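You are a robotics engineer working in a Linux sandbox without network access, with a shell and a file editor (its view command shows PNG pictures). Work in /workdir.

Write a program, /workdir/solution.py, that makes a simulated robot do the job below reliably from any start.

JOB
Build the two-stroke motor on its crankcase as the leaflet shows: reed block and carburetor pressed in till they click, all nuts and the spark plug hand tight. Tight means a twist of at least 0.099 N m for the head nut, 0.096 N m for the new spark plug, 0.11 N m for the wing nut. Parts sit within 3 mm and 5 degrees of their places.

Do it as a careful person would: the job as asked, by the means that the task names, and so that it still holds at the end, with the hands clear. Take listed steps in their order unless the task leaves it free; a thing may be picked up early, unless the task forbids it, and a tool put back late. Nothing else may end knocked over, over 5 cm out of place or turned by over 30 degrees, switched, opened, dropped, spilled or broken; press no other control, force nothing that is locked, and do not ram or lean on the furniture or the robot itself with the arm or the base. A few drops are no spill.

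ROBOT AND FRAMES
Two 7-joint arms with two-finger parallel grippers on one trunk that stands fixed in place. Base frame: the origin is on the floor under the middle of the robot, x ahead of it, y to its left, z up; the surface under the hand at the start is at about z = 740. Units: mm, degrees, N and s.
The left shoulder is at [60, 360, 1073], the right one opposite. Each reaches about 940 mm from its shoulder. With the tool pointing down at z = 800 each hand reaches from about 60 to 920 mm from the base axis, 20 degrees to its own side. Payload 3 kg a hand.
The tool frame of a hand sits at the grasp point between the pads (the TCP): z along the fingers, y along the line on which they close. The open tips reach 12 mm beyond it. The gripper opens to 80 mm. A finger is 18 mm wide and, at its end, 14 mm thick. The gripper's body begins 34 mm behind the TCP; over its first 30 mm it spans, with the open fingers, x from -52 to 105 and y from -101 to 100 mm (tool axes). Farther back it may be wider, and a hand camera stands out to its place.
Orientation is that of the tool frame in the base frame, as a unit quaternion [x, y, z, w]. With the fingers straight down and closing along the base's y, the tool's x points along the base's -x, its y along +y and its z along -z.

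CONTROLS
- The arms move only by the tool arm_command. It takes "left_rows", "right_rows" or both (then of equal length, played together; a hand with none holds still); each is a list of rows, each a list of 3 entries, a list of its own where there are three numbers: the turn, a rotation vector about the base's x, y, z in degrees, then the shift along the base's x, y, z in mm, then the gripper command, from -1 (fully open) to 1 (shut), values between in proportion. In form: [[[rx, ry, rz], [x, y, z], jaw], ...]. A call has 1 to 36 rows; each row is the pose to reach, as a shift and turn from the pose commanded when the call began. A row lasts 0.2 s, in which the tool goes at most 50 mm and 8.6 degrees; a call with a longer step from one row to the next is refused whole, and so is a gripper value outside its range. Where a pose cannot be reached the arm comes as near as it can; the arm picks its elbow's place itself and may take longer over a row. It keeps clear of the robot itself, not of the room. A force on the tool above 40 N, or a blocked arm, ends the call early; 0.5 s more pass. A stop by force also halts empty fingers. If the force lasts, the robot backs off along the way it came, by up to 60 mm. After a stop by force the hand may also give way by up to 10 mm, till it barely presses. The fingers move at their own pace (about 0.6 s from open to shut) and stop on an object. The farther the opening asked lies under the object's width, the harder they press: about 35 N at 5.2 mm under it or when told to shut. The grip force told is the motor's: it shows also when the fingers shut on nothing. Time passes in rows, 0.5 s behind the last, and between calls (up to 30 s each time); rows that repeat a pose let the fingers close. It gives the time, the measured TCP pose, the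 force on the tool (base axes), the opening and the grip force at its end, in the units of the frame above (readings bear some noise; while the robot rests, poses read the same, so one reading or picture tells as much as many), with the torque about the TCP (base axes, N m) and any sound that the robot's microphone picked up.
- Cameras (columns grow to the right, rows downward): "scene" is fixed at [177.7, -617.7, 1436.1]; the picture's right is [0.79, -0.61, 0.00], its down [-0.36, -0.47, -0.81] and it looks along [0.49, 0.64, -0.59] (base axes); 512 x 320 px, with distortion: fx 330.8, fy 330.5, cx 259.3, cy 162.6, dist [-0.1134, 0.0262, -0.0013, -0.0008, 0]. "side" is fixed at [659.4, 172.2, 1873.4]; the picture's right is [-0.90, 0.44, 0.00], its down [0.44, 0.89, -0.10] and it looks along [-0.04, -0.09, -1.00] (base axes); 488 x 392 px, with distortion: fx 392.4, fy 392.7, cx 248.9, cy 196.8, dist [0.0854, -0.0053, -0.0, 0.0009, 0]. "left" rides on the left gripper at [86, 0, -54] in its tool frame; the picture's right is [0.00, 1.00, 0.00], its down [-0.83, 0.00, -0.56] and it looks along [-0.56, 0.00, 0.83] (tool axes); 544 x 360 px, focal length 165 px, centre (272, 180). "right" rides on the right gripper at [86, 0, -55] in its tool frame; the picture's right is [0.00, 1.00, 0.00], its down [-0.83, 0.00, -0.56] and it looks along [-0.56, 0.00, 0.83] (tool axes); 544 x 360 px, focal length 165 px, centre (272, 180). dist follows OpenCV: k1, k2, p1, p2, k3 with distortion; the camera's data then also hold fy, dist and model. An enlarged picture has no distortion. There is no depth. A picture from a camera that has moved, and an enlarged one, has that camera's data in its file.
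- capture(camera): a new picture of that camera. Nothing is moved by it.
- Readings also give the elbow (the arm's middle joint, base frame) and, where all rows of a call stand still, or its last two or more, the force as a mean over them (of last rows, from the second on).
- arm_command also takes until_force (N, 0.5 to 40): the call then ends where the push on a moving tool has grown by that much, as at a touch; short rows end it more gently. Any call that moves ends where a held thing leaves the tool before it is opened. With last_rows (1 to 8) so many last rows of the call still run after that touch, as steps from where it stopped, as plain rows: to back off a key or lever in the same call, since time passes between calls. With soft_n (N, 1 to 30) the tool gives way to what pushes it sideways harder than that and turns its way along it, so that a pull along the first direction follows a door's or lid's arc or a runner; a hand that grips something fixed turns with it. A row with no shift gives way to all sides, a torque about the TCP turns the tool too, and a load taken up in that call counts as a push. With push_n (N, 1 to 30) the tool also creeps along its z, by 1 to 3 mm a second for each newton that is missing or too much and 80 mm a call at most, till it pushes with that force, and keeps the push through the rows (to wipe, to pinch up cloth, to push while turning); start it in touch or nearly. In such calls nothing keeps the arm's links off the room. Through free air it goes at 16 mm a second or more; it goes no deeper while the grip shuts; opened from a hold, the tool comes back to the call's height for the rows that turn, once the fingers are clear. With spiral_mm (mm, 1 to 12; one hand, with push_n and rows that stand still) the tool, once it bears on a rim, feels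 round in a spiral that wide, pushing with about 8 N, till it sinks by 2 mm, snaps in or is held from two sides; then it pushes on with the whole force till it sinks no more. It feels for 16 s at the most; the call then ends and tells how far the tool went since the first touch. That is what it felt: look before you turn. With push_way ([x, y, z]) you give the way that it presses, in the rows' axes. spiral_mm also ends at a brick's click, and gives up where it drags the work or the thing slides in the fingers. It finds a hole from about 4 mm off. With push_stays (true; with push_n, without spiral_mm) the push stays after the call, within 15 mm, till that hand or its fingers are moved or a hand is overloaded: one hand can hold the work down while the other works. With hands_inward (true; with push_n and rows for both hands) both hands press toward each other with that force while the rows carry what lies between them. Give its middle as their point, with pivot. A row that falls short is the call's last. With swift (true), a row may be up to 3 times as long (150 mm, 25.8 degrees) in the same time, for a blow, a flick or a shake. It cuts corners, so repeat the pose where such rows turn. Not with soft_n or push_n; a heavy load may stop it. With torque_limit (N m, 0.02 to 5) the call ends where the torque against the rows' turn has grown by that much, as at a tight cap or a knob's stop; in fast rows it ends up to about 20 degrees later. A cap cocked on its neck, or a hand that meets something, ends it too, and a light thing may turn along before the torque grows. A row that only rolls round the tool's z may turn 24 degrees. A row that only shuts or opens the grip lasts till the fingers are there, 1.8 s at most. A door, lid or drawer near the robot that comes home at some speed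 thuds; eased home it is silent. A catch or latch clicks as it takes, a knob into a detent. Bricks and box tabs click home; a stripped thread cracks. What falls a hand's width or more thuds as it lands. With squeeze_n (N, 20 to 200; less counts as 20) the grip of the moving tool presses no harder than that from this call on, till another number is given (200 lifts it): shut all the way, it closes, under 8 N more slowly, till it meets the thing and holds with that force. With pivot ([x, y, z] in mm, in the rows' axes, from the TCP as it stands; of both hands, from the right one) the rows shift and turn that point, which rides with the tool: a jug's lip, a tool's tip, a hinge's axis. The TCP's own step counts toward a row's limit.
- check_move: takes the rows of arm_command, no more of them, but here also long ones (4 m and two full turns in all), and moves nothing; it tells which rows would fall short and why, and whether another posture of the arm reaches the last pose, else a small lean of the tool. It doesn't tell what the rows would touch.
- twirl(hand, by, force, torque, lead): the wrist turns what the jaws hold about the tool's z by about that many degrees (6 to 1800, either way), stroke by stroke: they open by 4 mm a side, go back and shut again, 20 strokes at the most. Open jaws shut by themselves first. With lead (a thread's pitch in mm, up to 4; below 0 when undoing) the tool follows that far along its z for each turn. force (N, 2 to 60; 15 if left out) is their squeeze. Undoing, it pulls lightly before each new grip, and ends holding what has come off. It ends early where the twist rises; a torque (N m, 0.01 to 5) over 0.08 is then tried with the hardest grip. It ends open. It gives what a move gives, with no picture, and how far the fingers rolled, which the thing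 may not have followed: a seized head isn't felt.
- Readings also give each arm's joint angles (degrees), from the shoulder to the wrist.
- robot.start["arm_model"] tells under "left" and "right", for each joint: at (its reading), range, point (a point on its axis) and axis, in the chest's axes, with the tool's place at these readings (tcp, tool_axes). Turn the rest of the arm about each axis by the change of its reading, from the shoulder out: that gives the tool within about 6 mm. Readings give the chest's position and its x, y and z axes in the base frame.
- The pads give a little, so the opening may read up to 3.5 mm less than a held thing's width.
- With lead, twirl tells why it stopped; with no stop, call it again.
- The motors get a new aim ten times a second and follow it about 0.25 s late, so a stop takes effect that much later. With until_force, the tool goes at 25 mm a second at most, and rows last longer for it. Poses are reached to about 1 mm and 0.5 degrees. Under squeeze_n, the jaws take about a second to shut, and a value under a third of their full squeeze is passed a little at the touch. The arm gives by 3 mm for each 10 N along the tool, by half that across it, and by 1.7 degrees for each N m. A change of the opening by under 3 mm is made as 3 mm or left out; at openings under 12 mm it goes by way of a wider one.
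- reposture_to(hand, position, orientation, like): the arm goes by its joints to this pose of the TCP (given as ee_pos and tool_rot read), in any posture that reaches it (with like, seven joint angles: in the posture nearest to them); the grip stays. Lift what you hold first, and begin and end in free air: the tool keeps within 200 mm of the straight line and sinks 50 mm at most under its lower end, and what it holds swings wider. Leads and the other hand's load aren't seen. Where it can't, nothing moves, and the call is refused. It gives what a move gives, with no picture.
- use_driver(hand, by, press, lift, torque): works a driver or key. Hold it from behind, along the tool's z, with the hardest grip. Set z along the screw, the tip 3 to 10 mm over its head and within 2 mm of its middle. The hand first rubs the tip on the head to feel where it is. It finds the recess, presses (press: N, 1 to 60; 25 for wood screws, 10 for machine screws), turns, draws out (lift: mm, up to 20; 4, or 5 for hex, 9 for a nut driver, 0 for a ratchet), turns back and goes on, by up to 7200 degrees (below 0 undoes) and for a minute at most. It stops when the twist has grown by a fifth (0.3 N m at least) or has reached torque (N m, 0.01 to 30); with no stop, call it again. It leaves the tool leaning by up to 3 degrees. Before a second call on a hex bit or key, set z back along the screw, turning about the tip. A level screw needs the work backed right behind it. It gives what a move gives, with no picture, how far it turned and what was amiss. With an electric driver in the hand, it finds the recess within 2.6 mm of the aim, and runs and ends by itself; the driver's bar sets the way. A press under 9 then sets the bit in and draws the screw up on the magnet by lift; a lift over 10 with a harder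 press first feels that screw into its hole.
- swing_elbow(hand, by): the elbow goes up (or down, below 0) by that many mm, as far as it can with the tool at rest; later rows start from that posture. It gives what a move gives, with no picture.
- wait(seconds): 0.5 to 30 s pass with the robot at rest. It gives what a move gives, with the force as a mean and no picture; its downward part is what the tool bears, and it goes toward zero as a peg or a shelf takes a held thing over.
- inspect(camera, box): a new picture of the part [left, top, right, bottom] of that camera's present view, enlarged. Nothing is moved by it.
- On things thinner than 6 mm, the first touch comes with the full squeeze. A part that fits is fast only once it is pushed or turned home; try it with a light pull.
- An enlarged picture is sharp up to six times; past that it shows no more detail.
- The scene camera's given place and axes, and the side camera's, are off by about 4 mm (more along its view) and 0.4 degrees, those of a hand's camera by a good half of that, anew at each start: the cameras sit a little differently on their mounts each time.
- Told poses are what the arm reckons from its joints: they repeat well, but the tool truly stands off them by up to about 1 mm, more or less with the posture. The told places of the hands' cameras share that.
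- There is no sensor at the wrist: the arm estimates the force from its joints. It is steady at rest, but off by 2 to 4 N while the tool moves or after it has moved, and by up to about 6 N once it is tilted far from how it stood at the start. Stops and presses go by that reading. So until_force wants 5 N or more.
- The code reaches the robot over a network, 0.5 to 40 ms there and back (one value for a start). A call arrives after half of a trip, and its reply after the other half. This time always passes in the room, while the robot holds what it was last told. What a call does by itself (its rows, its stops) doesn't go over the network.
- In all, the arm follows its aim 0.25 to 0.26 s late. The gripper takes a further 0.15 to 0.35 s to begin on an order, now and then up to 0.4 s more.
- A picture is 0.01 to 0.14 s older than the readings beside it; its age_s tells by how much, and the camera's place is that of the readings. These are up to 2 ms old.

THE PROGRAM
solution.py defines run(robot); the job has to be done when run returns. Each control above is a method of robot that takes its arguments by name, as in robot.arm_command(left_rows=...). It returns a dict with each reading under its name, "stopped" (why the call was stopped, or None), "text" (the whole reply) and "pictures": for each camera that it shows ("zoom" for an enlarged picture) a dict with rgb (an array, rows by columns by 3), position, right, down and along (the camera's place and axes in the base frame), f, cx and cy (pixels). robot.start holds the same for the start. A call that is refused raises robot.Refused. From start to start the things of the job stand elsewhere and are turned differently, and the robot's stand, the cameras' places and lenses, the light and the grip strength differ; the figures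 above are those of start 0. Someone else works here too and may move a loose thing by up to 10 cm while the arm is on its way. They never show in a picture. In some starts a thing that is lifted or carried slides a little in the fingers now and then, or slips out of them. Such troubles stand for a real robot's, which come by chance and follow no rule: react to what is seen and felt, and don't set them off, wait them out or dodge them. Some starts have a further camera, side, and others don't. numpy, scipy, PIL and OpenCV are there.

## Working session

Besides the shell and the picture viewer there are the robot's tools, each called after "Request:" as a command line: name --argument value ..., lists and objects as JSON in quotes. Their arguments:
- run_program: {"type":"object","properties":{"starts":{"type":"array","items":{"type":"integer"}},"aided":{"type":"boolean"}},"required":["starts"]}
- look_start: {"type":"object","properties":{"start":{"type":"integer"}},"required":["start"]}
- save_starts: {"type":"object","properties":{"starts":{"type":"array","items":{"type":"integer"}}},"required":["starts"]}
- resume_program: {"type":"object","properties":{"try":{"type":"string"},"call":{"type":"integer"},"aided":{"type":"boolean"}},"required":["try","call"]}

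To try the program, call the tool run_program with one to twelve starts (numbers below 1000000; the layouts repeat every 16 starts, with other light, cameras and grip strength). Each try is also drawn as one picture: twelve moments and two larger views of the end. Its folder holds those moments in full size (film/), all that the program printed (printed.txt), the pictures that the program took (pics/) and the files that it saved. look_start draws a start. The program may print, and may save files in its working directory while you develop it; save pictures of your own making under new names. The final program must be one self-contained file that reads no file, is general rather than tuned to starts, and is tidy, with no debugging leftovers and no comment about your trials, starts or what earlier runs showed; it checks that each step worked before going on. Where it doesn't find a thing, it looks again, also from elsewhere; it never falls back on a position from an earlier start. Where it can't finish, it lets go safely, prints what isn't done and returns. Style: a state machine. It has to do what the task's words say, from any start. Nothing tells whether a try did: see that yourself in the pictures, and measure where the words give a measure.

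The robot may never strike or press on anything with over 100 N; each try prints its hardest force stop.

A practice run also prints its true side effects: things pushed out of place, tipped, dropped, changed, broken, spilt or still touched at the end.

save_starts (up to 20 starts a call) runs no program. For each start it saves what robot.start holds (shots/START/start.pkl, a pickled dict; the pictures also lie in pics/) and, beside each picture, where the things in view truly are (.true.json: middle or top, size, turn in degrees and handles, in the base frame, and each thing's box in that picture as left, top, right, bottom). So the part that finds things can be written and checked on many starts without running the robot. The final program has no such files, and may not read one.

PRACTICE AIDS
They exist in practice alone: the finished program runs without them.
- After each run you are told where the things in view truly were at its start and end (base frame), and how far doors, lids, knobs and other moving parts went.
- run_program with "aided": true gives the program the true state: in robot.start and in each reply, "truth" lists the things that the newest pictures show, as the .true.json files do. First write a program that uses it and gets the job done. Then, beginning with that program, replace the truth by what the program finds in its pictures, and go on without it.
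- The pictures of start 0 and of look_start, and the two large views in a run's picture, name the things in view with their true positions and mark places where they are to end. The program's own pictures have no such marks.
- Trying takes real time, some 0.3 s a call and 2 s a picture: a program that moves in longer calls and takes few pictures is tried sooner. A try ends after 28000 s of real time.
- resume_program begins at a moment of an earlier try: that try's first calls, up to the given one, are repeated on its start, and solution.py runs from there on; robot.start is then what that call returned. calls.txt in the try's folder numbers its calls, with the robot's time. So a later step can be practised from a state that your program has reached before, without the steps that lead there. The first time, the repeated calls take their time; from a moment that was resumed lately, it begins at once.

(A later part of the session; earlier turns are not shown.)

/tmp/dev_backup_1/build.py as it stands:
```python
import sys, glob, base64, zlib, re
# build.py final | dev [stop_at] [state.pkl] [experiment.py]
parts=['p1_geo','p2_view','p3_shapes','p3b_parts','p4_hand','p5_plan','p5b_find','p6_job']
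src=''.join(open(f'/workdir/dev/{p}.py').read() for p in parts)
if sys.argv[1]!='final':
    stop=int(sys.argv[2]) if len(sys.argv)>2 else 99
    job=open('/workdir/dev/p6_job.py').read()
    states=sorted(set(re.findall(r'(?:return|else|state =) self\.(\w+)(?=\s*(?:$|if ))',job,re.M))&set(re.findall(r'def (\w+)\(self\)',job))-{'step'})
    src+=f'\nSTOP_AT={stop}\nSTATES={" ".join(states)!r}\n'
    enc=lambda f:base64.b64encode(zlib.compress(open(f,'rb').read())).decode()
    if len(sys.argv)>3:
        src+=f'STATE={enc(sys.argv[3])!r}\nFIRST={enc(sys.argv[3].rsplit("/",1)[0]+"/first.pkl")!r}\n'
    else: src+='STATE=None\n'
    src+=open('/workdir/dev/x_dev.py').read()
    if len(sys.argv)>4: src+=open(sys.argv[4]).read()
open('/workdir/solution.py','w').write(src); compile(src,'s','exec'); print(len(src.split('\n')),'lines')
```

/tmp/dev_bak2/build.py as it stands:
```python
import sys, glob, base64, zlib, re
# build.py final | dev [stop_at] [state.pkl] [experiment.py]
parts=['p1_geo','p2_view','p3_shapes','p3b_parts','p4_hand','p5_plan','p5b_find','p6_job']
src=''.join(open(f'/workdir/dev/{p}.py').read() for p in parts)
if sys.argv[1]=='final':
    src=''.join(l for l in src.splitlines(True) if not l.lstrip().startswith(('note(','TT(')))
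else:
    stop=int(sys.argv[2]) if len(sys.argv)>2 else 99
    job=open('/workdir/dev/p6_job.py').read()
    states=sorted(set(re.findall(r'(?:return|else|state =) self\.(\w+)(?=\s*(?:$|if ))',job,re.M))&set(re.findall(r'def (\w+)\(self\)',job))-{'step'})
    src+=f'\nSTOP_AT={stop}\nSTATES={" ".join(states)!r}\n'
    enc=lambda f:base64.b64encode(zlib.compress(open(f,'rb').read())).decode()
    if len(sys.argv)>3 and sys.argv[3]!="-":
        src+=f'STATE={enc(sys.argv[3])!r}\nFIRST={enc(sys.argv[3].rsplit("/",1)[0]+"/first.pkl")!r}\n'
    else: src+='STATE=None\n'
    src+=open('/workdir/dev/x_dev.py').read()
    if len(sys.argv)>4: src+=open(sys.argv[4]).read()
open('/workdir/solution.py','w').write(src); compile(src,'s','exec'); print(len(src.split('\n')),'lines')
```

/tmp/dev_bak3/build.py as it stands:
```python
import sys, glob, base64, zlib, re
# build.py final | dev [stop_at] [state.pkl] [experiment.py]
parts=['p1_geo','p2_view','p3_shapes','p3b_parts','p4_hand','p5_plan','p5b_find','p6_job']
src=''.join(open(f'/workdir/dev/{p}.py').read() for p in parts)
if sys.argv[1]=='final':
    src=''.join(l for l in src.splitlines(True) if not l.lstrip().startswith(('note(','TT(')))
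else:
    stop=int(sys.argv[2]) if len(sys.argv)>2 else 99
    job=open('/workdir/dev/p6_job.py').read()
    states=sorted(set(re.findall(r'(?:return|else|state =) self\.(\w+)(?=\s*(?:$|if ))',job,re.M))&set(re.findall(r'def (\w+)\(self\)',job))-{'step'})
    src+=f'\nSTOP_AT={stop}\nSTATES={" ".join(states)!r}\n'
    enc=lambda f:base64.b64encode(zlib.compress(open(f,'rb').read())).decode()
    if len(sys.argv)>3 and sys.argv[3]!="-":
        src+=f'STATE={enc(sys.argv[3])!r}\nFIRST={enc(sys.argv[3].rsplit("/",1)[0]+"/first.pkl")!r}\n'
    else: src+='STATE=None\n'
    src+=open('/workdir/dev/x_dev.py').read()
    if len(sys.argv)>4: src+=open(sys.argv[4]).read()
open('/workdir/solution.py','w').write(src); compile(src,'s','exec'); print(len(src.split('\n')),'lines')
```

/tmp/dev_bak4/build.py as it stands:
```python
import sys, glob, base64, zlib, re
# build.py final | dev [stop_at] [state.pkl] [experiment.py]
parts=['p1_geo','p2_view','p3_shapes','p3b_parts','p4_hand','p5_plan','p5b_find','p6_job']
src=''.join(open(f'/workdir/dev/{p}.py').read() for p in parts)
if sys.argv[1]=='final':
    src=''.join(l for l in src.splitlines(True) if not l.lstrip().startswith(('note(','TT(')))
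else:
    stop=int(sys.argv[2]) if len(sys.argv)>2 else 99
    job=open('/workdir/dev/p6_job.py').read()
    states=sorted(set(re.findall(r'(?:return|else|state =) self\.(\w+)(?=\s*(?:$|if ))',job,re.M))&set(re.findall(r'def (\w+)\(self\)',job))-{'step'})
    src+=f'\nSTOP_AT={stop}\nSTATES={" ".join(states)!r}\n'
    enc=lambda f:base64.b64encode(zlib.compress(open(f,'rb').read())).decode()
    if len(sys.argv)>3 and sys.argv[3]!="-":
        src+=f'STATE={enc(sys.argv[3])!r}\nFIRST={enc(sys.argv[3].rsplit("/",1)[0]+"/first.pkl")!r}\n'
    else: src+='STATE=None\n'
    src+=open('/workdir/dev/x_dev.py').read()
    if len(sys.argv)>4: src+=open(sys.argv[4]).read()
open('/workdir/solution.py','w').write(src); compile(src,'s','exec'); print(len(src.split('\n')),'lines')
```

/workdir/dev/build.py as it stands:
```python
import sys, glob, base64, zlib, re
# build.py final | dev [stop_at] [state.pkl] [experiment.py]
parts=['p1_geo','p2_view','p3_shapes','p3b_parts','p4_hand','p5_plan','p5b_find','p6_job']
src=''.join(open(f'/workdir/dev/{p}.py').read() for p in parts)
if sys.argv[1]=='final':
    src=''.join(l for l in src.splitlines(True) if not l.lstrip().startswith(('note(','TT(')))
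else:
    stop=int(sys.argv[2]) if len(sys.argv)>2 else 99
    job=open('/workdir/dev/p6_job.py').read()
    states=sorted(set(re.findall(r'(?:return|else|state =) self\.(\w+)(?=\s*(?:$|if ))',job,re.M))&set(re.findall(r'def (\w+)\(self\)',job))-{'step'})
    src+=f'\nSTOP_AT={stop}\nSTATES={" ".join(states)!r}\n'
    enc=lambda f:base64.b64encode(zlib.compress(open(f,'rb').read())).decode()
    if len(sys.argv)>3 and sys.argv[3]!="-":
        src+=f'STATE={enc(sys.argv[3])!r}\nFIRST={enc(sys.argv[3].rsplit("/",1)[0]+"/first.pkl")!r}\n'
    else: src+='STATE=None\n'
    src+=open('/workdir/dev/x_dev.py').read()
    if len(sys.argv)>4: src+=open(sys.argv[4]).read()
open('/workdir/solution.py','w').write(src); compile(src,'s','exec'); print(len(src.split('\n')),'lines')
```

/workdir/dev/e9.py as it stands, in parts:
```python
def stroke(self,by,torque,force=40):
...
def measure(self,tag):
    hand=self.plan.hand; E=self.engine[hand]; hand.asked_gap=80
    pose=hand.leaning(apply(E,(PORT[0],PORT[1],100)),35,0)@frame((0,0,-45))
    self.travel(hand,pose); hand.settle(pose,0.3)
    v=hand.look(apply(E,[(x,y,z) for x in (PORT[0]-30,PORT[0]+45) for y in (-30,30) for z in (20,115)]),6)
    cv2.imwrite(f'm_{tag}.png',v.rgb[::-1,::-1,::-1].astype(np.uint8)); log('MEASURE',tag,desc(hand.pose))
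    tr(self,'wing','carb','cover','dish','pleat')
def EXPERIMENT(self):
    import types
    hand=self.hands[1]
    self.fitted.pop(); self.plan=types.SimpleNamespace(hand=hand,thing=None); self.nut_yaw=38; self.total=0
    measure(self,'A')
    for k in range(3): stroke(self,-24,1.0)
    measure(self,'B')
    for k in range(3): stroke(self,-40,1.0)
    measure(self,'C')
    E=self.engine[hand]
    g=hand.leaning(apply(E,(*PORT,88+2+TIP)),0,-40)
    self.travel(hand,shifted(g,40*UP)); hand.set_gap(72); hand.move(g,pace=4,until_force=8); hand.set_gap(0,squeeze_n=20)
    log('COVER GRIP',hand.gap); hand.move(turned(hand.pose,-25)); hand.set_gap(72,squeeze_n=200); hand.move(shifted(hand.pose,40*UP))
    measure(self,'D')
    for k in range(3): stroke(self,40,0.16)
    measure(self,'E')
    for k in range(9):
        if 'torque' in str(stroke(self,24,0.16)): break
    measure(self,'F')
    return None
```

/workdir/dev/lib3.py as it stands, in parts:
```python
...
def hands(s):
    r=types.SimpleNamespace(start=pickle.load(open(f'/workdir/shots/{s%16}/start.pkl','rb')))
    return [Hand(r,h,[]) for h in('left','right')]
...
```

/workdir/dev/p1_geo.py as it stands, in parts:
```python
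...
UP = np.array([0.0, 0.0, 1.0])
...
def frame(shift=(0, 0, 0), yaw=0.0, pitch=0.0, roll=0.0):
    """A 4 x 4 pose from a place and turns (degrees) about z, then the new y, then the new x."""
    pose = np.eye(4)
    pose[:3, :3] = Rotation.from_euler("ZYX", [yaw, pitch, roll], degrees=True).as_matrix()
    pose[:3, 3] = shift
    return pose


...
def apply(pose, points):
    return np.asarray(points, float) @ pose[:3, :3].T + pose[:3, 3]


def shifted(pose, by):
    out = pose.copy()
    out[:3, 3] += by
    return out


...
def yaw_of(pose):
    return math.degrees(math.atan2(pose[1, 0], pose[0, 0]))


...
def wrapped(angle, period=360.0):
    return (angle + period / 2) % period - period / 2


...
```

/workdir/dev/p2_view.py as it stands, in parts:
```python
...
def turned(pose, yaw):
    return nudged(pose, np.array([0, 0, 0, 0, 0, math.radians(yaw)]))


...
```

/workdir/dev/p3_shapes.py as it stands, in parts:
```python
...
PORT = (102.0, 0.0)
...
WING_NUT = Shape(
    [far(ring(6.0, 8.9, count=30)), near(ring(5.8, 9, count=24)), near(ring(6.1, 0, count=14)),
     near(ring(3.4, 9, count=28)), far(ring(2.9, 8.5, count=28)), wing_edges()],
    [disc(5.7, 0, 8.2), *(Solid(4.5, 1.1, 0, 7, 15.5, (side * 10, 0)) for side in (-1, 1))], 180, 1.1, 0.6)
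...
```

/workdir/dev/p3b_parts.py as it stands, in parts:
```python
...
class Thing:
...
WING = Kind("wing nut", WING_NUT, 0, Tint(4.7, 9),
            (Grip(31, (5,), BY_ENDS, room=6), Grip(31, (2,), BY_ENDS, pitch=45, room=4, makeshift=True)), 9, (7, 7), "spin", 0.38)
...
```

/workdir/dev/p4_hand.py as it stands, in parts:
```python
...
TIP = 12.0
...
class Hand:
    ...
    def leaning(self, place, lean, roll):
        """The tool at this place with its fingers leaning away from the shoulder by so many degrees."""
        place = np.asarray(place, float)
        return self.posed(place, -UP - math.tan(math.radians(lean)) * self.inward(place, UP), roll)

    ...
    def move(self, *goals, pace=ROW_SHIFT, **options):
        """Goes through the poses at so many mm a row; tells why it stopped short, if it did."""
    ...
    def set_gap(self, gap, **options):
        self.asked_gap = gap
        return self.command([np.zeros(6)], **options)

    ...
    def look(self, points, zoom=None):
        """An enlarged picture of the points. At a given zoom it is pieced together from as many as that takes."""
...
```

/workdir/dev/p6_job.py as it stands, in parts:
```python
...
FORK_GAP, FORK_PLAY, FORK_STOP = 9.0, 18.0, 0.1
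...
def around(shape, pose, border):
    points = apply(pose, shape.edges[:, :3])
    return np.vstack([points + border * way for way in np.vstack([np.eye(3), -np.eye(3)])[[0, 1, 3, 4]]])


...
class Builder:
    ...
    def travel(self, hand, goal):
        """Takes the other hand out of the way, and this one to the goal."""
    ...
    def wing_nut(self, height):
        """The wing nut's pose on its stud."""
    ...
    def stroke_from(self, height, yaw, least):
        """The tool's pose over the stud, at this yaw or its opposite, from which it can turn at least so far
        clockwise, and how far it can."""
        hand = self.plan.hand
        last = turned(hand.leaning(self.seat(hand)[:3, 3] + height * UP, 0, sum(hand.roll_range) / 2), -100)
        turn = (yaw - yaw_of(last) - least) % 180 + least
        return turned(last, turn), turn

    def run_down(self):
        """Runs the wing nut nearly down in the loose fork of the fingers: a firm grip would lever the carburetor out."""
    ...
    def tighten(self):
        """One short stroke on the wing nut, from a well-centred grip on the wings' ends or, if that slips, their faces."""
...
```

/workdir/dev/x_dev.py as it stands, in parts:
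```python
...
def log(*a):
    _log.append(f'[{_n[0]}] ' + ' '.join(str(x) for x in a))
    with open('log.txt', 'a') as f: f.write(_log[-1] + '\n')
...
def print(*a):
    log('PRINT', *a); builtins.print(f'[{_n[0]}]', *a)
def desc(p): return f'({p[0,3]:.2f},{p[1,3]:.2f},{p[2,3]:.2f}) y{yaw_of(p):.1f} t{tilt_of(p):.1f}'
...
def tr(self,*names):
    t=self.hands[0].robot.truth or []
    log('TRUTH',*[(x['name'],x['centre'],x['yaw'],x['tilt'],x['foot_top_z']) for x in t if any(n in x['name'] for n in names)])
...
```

```bash
cd /workdir; cat > /tmp/t56.py <<'E'
import glob,re
for r in sorted(glob.glob('runs/04[36]_*')+glob.glob('runs/055_*')):
    T=open(r+'/log.txt').read()
    if 'RUN_DOWN' not in T: continue
    out=[]
    for nm in ('small carburetor','filter dish','pleated filter','filter cover'):
        m=re.findall(r"\('"+nm+r"', \[([^]]*)\], (\S+),",T)
        m=[x for x in m if float(x[0].split(',')[2])>860]
        out.append(f'{m[0][0]} y{m[0][1]}' if m else '?')
    print(r[5:].ljust(13),' | '.join(out))
E
python /tmp/t56.py; sed -n '/^CARBURETOR = /,/^DISH/p' dev/p3_shapes.py
```

```text
043_start13   ? | 735.0, -22.0, 889.0 y-67.0 | 735.0, -22.0, 900.0 y-66.0 | 735.0, -22.0, 912.0 y17.0
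043_start4    ? | 736.0, -22.0, 889.0 y-88.0 | 736.0, -21.0, 900.0 y-66.0 | 736.0, -22.0, 912.0 y-1.0
043_start5    735.0, -236.0, 879.0 y-89.0 | 735.0, -222.0, 889.0 y120.0 | 735.0, -221.0, 900.0 y-15.0 | 735.0, -222.0, 912.0 y-58.0
043_start6    ? | 736.0, -21.0, 889.0 y-123.0 | 735.0, -22.0, 900.0 y-65.0 | 736.0, -22.0, 912.0 y-37.0
046_start103  ? | 735.0, -21.0, 889.0 y-126.0 | 736.0, -21.0, 900.0 y-58.0 | 735.0, -21.0, 912.0 y-49.0
046_start104  ? | 735.0, -23.0, 889.0 y-32.0 | 736.0, -22.0, 900.0 y-89.0 | 735.0, -23.0, 912.0 y-52.0
046_start105  ? | 734.0, -22.0, 889.0 y-135.0 | 735.0, -22.0, 900.0 y-75.0 | 736.0, -21.0, 912.0 y12.0
046_start107  ? | 736.0, -22.0, 889.0 y-76.0 | 736.0, -22.0, 900.0 y-77.0 | 736.0, -22.0, 912.0 y-59.0
046_start108  ? | 736.0, -22.0, 889.0 y-112.0 | 736.0, -22.0, 900.0 y-77.0 | 735.0, -21.0, 912.0 y10.0
046_start96   ? | 735.0, -22.0, 889.0 y-135.0 | 736.0, -21.0, 900.0 y-94.0 | 736.0, -22.0, 912.0 y-72.0
046_start97   ? | 735.0, -22.0, 889.0 y-128.0 | 735.0, -21.0, 900.0 y-93.0 | 736.0, -21.0, 912.0 y-30.0
046_start99   ? | 736.0, -22.0, 889.0 y-87.0 | 736.0, -22.0, 900.0 y-99.0 | 735.0, -22.0, 912.0 y-55.0
055_start112  ? | 735.0, -21.0, 889.0 y-134.0 | 736.0, -21.0, 900.0 y-93.0 | 736.0, -21.0, 912.0 y-13.0
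055_start116  ? | 735.0, -22.0, 889.0 y-59.0 | 735.0, -22.0, 900.0 y-66.0 | 735.0, -22.0, 912.0 y29.0
055_start117  735.0, -237.0, 879.0 y-89.0 | 735.0, -221.0, 889.0 y134.0 | 736.0, -222.0, 900.0 y-15.0 | 736.0, -222.0, 912.0 y-28.0
055_start118  ? | 735.0, -22.0, 889.0 y-123.0 | 735.0, -22.0, 900.0 y-65.0 | 735.0, -22.0, 912.0 y-37.0
055_start121  ? | 735.0, -22.0, 889.0 y-134.0 | 736.0, -22.0, 900.0 y-75.0 | 735.0, -22.0, 912.0 y-47.0
055_start124  ? | 735.0, -22.0, 889.0 y-113.0 | 735.0, -22.0, 900.0 y-77.0 | 735.0, -22.0, 912.0 y9.0
CARBURETOR = Shape(
    [rod(2.27, 46, 70, count=6), rod(2.4, 74, 83, count=3), ring(14, 42, count=28), ring(10, 42), ring(4.8, 42, count=12),
     rod(14, 2, 40), near(ring(14, 0)), ring(14.8, 29.7, (26, 0), 28), near(ring(14.8, 22.8, (26, 0))),
     near(ring(13.7, 6.9, (26, 0)))],
    [disc(10, -10, 0), disc(14, 0, 42), disc(2.3, 42, 85), disc(14.8, 22.8, 29.7, (26, 0)), disc(13.7, 6, 23, (26, 0)),
     Solid(5, 2.5, 0, 23.5, 28.5, (45, 0)), Solid(3.5, 5, 0, 12, 35, (-17.5, 0))], 360, 2.0)
DISH = Shape(
```

```bash
cd /workdir; python - <<'E'
s=open('dev/e9.py').read()
s=s[:s.index('def EXPERIMENT')]+'''
def unscrew(self,left,upto):
    hand=self.plan.hand
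    self.travel(hand,self.stroke_from(left+22+TIP,self.nut_yaw,-10)[0]); hand.set_gap(FORK_GAP,squeeze_n=200)
    p=self.wing_nut(left)
    while left<upto:
        start,room=self.stroke_from(left+11+TIP,yaw_of(p),-10); turn=180-room
        hand.move(shifted(start,11*UP)); hand.move(start,pace=3,until_force=6)
        hand.move(shifted(turned(start,turn+15),turn/450*UP)); hand.move(shifted(hand.aim,12*UP),pace=6)
        left+=turn/450; p=self.wing_nut(min(left,5))
    self.nut_yaw=yaw_of(p); log('UNSCREWED',left,desc(p)); return left,p
def redo(self,left,p,tag):
    self.plan.thing=Thing(WING,p); self.thread_left=left; self.torque_stops=0
    s=self.run_down()
    while s==self.tighten: s=self.tighten()
    self.nut_yaw=yaw_of(self.wing_nut(0)); log('RESULT',tag,self.nut_yaw,self.thread_left)
def EXPERIMENT(self):
    import types
    hand=self.hands[1]; E=self.engine[hand]
    self.fitted.pop(); self.plan=types.SimpleNamespace(hand=hand,thing=None); self.nut_yaw=38; self.total=0
    stroke(self,-24,1.0); stroke(self,-24,1.0)
    left,p=unscrew(self,0.2,0.6)
    g=hand.leaning(apply(E,(*PORT,63+1+TIP)),0,-40)
    self.travel(hand,shifted(g,60*UP)); hand.set_gap(76); hand.move(g,pace=4,until_force=8); hand.set_gap(0,squeeze_n=20)
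    log('DISH GRIP',hand.gap); hand.move(turned(hand.pose,-22)); hand.set_gap(76,squeeze_n=200); hand.move(shifted(hand.pose,60*UP))
    measure(self,'A')
    redo(self,left,p,'dish turned')
    measure(self,'B')
    stroke(self,-24,1.0)
    left,p=unscrew(self,0.2,5.6)
    start,_=self.stroke_from(5+5+TIP,yaw_of(p)+90,45)
    self.travel(hand,shifted(start,20*UP)); hand.set_gap(43); hand.move(start,pace=4,until_force=8); hand.set_gap(0,squeeze_n=20)
    log('LIFT',hand.move(shifted(hand.pose,12*UP),pace=1.5,until_force=6),hand.gap); hand.look(around(WING_NUT,p,20)); tr(self,'wing')
    back=frame((*start[:2,3],start[2,3]+2.5),0); back[:3,:3]=turned(start,wrapped(-90-yaw_of(p),180))[:3,:3]
    hand.move(shifted(back,10*UP)); hand.move(back,pace=1,until_force=6); hand.set_gap(43,squeeze_n=200); hand.move(shifted(hand.pose,20*UP))
    p=self.wing_nut(5); tr(self,'wing')
    redo(self,5.0,p,'again')
    measure(self,'C')
    return None
'''
open('dev/e10.py','w').write(s)
E
python dev/build.py dev 99 runs/058_start203/state_647.pkl dev/e10.py
```

```text
2156 lines
```

Request:
resume_program --try "058_start203" --call 647 --aided true

```text
start 203: the program ran to its end; ended at 2483 s after 434 calls; force stops 0; side effects: none; picture: runs/061_start203/film.png
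truly, at the start (base frame, mm): base gasket middle [687.0, 360.0, 761.0], turned -76.0 degrees; finned cylinder middle [859.0, 227.0, 766.0], turned -85.0 degrees; head gasket middle [716.0, 244.0, 761.0], turned -76.0 degrees; cylinder head middle [848.0, 410.0, 754.0], turned -58.0 degrees; head washer middle [613.0, 357.0, 760.0], turned -76.0 degrees; head washer middle [625.0, 309.0, 760.0], turned -76.0 degrees; head washer middle [638.0, 260.0, 760.0], turned -76.0 degrees; head washer middle [650.0, 212.0, 760.0], turned -76.0 degrees; filter dish middle [743.0, -148.0, 745.0], turned -61.0 degrees; pleated filter middle [744.0, -230.0, 754.0], turned -92.0 degrees; filter cover middle [746.0, -328.0, 745.0], turned -89.0 degrees; head nut middle [574.0, -71.0, 746.0], turned -59.0 degrees; head nut middle [656.0, -172.0, 746.0], turned -62.0 degrees; head nut middle [690.0, -231.0, 746.0], turned -82.0 degrees; head nut middle [588.0, -231.0, 746.0], turned -53.0 degrees; new spark plug middle [896.0, -179.0, 789.0], turned -113.0 degrees
truly, at the end (base frame, mm): base gasket middle [735.0, 81.0, 821.0], turned -90.0 degrees; finned cylinder middle [735.0, 88.0, 848.0], turned -90.0 degrees; head gasket middle [735.0, 80.0, 874.0], turned -90.0 degrees; cylinder head middle [735.0, 80.0, 889.0], turned -90.0 degrees; head washer middle [715.0, 53.0, 901.0], turned 14.0 degrees; head washer middle [715.0, 107.0, 901.0], turned -17.0 degrees; head washer middle [755.0, 54.0, 901.0], turned -31.0 degrees; filter dish middle [735.0, -22.0, 888.0], turned -102.0 degrees; pleated filter middle [735.0, -23.0, 900.0], turned -103.0 degrees; filter cover middle [735.0, -22.0, 912.0], turned 4.0 degrees; head nut middle [755.0, 53.0, 909.0], turned -40.0 degrees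; head nut middle [715.0, 107.0, 909.0], turned -28.0 degrees; head nut middle [715.0, 53.0, 909.0], turned -47.0 degrees; head nut middle [755.0, 107.0, 909.0], turned -33.0 degrees; new spark plug middle [735.0, 80.0, 926.0], turned -135.0 degrees; reed block middle [735.0, -22.0, 820.0], turned -91.0 degrees
```

```bash
cd /workdir; grep -E "RESULT|UNSCREWED|STROKE|DISH GRIP|LIFT|heard|PRINT|twirl" runs/061_start203/log.txt | cut -c1-260 | head -120
```

```text
[658]     twirl r 0 {'by': -24, 'force': 40, 'torque': 1.0} [734.9, -21.8, 934.2] F [0.3, -1.0, 0.6] M [0.04, 0.2, 0.0] gap 45.7 0.0 t 1787.4 q [11, 24, -19] fingers rolled: -24.0 strokes: 1
[661] STROKE -24 1.0 turned -23.9 total -23.9 yaw 63.3 None ['snap', 'snap']
[670]     twirl r 0 {'by': -24, 'force': 40, 'torque': 1.0} [735.4, -21.6, 934.2] F [-1.0, -0.3, 1.7] M [-0.07, 0.06, 0.0] gap 45.7 0.1 t 1801.2 q [9, 28, -23] fingers rolled: -24.0 strokes: 1
[673] STROKE -24 1.0 turned -24.3 total -48.2 yaw 87.6 None ['snap', 'snap']
[688] UNSCREWED 0.9312635745293869 (735.67,-22.06,916.81) y-29.0 t0.0
[692] DISH GRIP 54.7
[725]     arm_c r 2  [734.7, -20.7, 951.6] F [-0.6, 0.5, 0.1] M [-0.01, 0.0, -0.03] gap 3.6 0.0 t 1885.9 q [30, -5, 4] heard: pop
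[727]     arm_c r 22  [734.4, -21.8, 950.0] F [0.3, -0.6, -0.2] M [0.03, 0.17, -0.07] gap 9.4 0.0 t 1891.1 q [12, 23, -18] heard: snap
[746]     twirl r 0 {'by': 24.0, 'force': 40, 'torque': 0.16} [734.4, -22.1, 933.3] F [0.0, -1.4, 1.3] M [0.15, 0.07, -0.14] gap 45.7 0.1 t 1921.2 q [20, 10, -8] fingers rolled: 0.0 strokes: 2 stopped: the twist at the wrist rose to the torque asked for
[761]     twirl r 0 {'by': 24.0, 'force': 40, 'torque': 0.16} [734.5, -21.8, 933.4] F [-0.3, -0.3, 1.5] M [0.0, 0.1, -0.11] gap 45.7 0.0 t 1944.3 q [20, 10, -8] fingers rolled: 2.0 strokes: 2 stopped: the twist at the wrist rose to the torque asked for
[764] RESULT dish turned -27.434115589363028 0.11936675244218603
[783]     twirl r 0 {'by': -24, 'force': 40, 'torque': 1.0} [734.8, -21.8, 933.7] F [-0.4, 0.4, 1.1] M [-0.05, 0.08, -0.09] gap 46.4 0.0 t 1964.5 q [16, 15, -13] fingers rolled: -24.0 strokes: 1
[786] STROKE -24 1.0 turned -0.4 total -48.6 yaw -27.1 None ['pop', 'snap']
[886] UNSCREWED 5.828031584107862 (734.84,-21.98,920.85) y-28.3 t0.0
[891] LIFT None 29.9
[1013]     twirl r 0 {'by': 24.0, 'force': 40, 'torque': 0.16} [734.6, -21.9, 933.9] F [-0.2, -0.4, 0.0] M [0.0, 0.09, -0.03] gap 45.7 0.0 t 2397.2 q [15, 17, -14] fingers rolled: 24.0 strokes: 1
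[1026]     twirl r 0 {'by': 24.0, 'force': 40, 'torque': 0.16} [734.7, -22.0, 933.4] F [-0.8, -0.6, 0.9] M [-0.01, 0.01, -0.02] gap 45.7 0.0 t 2412.5 q [18, 13, -11] fingers rolled: 24.0 strokes: 1
[1039]     twirl r 0 {'by': 24.0, 'force': 40, 'torque': 0.16} [734.6, -21.9, 934.1] F [-1.1, -1.0, 0.6] M [0.05, -0.08, -0.01] gap 45.7 0.0 t 2428.3 q [21, 9, -7] fingers rolled: 24.0 strokes: 1
[1053]     twirl r 0 {'by': 24.0, 'force': 40, 'torque': 0.16} [734.5, -22.0, 933.3] F [0.3, -0.8, 0.6] M [0.04, 0.11, 0.07] gap 45.7 0.0 t 2452.7 q [23, 6, -4] fingers rolled: 14.0 strokes: 2 stopped: the twist at the wrist rose to the torque asked for
[1068]     twirl r 0 {'by': 24.0, 'force': 40, 'torque': 0.16} [734.6, -21.5, 934.2] F [-2.2, 1.1, 1.3] M [-0.22, -0.16, 0.03] gap 45.7 0.1 t 2476.2 q [24, 4, -4] fingers rolled: 1.0 strokes: 2 stopped: the twist at the wrist rose to the torque asked for
[1071] RESULT again -68.96816083722901 -0.13494903222833265
```

```bash
cd /workdir; cat dev/e10.py; ls runs/061_start203; cat runs/061_start203/printed.txt | head -50
```

```text
def stroke(self,by,torque,force=40):
    hand=self.plan.hand
    self.travel(hand,self.stroke_from(22+TIP,self.nut_yaw+90,45)[0]); hand.set_gap(42)
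    p=self.wing_nut(0.2)
    start,_=self.stroke_from(0.2+6+TIP,yaw_of(p)+90,45)
    hand.move(shifted(start,(hand.pose-start)[2,3]*UP)); hand.move(start,pace=4,until_force=8)
    start[:2,3]=p[:2,3]; hand.settle(start,0.35)
    stop=hand.twirl(by,force,torque=torque)
    hand.set_gap(42); q=self.wing_nut(0.2); hand.move(shifted(hand.pose,20*UP))
    d=wrapped(yaw_of(q)-yaw_of(p),180); self.total-=d; self.nut_yaw=yaw_of(q)
    log('STROKE',by,torque,'turned',round(-d,1),'total',round(self.total,1),'yaw',round(yaw_of(q),1),str(stop)[:30],self.sounds[-2:])
    return stop
def measure(self,tag):
    hand=self.plan.hand; E=self.engine[hand]; hand.asked_gap=80
    pose=hand.leaning(apply(E,(PORT[0],PORT[1],100)),35,0)@frame((0,0,-45))
    self.travel(hand,pose); hand.settle(pose,0.3)
    v=hand.look(apply(E,[(x,y,z) for x in (PORT[0]-30,PORT[0]+45) for y in (-30,30) for z in (20,115)]),6)
    cv2.imwrite(f'm_{tag}.png',v.rgb[::-1,::-1,::-1].astype(np.uint8)); log('MEASURE',tag,desc(hand.pose))
    tr(self,'wing','carb','cover','dish','pleat')

def unscrew(self,left,upto):
    hand=self.plan.hand
    self.travel(hand,self.stroke_from(left+22+TIP,self.nut_yaw,-10)[0]); hand.set_gap(FORK_GAP,squeeze_n=200)
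    p=self.wing_nut(left)
    while left<upto:
        start,room=self.stroke_from(left+11+TIP,yaw_of(p),-10); turn=180-room
        hand.move(shifted(start,11*UP)); hand.move(start,pace=3,until_force=6)
        hand.move(shifted(turned(start,turn+15),turn/450*UP)); hand.move(shifted(hand.aim,12*UP),pace=6)
        left+=turn/450; p=self.wing_nut(min(left,5))
    self.nut_yaw=yaw_of(p); log('UNSCREWED',left,desc(p)); return left,p
def redo(self,left,p,tag):
    self.plan.thing=Thing(WING,p); self.thread_left=left; self.torque_stops=0
    s=self.run_down()
    while s==self.tighten: s=self.tighten()
    self.nut_yaw=yaw_of(self.wing_nut(0)); log('RESULT',tag,self.nut_yaw,self.thread_left)
def EXPERIMENT(self):
    import types
    hand=self.hands[1]; E=self.engine[hand]
    self.fitted.pop(); self.plan=types.SimpleNamespace(hand=hand,thing=None); self.nut_yaw=38; self.total=0
    stroke(self,-24,1.0); stroke(self,-24,1.0)
    left,p=unscrew(self,0.2,0.6)
    g=hand.leaning(apply(E,(*PORT,63+1+TIP)),0,-40)
    self.travel(hand,shifted(g,60*UP)); hand.set_gap(76); hand.move(g,pace=4,until_force=8); hand.set_gap(0,squeeze_n=20)
    log('DISH GRIP',hand.gap); hand.move(turned(hand.pose,-22)); hand.set_gap(76,squeeze_n=200); hand.move(shifted(hand.pose,60*UP))
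    measure(self,'A')
    redo(self,left,p,'dish turned')
    measure(self,'B')
    stroke(self,-24,1.0)
    left,p=unscrew(self,0.2,5.6)
    start,_=self.stroke_from(5+5+TIP,yaw_of(p)+90,45)
    self.travel(hand,shifted(start,20*UP)); hand.set_gap(43); hand.move(start,pace=4,until_force=8); hand.set_gap(0,squeeze_n=20)
    log('LIFT',hand.move(shifted(hand.pose,12*UP),pace=1.5,until_force=6),hand.gap); hand.look(around(WING_NUT,p,20)); tr(self,'wing')
    back=frame((*start[:2,3],start[2,3]+2.5),0); back[:3,:3]=turned(start,wrapped(-90-yaw_of(p),180))[:3,:3]
    hand.move(shifted(back,10*UP)); hand.move(back,pace=1,until_force=6); hand.set_gap(43,squeeze_n=200); hand.move(shifted(hand.pose,20*UP))
    p=self.wing_nut(5); tr(self,'wing')
    redo(self,5.0,p,'again')
    measure(self,'C')
    return None
calls.txt
f001_651_wing_n.jpg
f002_660_wing_n.jpg
f003_664_wing_n.jpg
f004_672_wing_n.jpg
f005_676_wing_n.jpg
f006_681_wing_n.jpg
f007_688_wing_n.jpg
f008_711_wing_n.jpg
f009_718_wing_n.jpg
f010_726_wing_n.jpg
f011_733_wing_n.jpg
f012_736_wing_n.jpg
f013_739_wing_n.jpg
f014_751_wing_n.jpg
f015_754_wing_n.jpg
f016_764_wing_n.jpg
f017_777_wing_n.jpg
f018_785_wing_n.jpg
f019_789_wing_n.jpg
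f020_795_wing_n.jpg
f021_802_wing_n.jpg
f022_809_wing_n.jpg
f023_816_wing_n.jpg
f024_823_wing_n.jpg
f025_830_wing_n.jpg
f026_837_wing_n.jpg
f027_844_wing_n.jpg
f028_851_wing_n.jpg
f029_858_wing_n.jpg
f030_865_wing_n.jpg
f031_872_wing_n.jpg
f032_879_wing_n.jpg
f033_886_wing_n.jpg
f034_897_wing_n.jpg
f035_900_wing_n.jpg
f036_906_wing_n.jpg
f037_914_wing_n.jpg
f038_922_wing_n.jpg
f039_930_wing_n.jpg
f040_939_wing_n.jpg
f041_947_wing_n.jpg
f042_955_wing_n.jpg
f043_963_wing_n.jpg
f044_971_wing_n.jpg
f045_979_wing_n.jpg
f046_987_wing_n.jpg
f047_995_wing_n.jpg
f048_1002_wing_n.jpg
f049_1005_wing_n.jpg
f050_1008_wing_n.jpg
f051_1018_wing_n.jpg
f052_1021_wing_n.jpg
f053_1031_wing_n.jpg
f054_1034_wing_n.jpg
f055_1044_wing_n.jpg
f056_1047_wing_n.jpg
f057_1058_wing_n.jpg
f058_1061_wing_n.jpg
f059_1071_wing_n.jpg
film
film.png
first.pkl
log.txt
m_A.png
m_B.png
m_C.png
pics
printed.txt
solution.py
views.pkl
```

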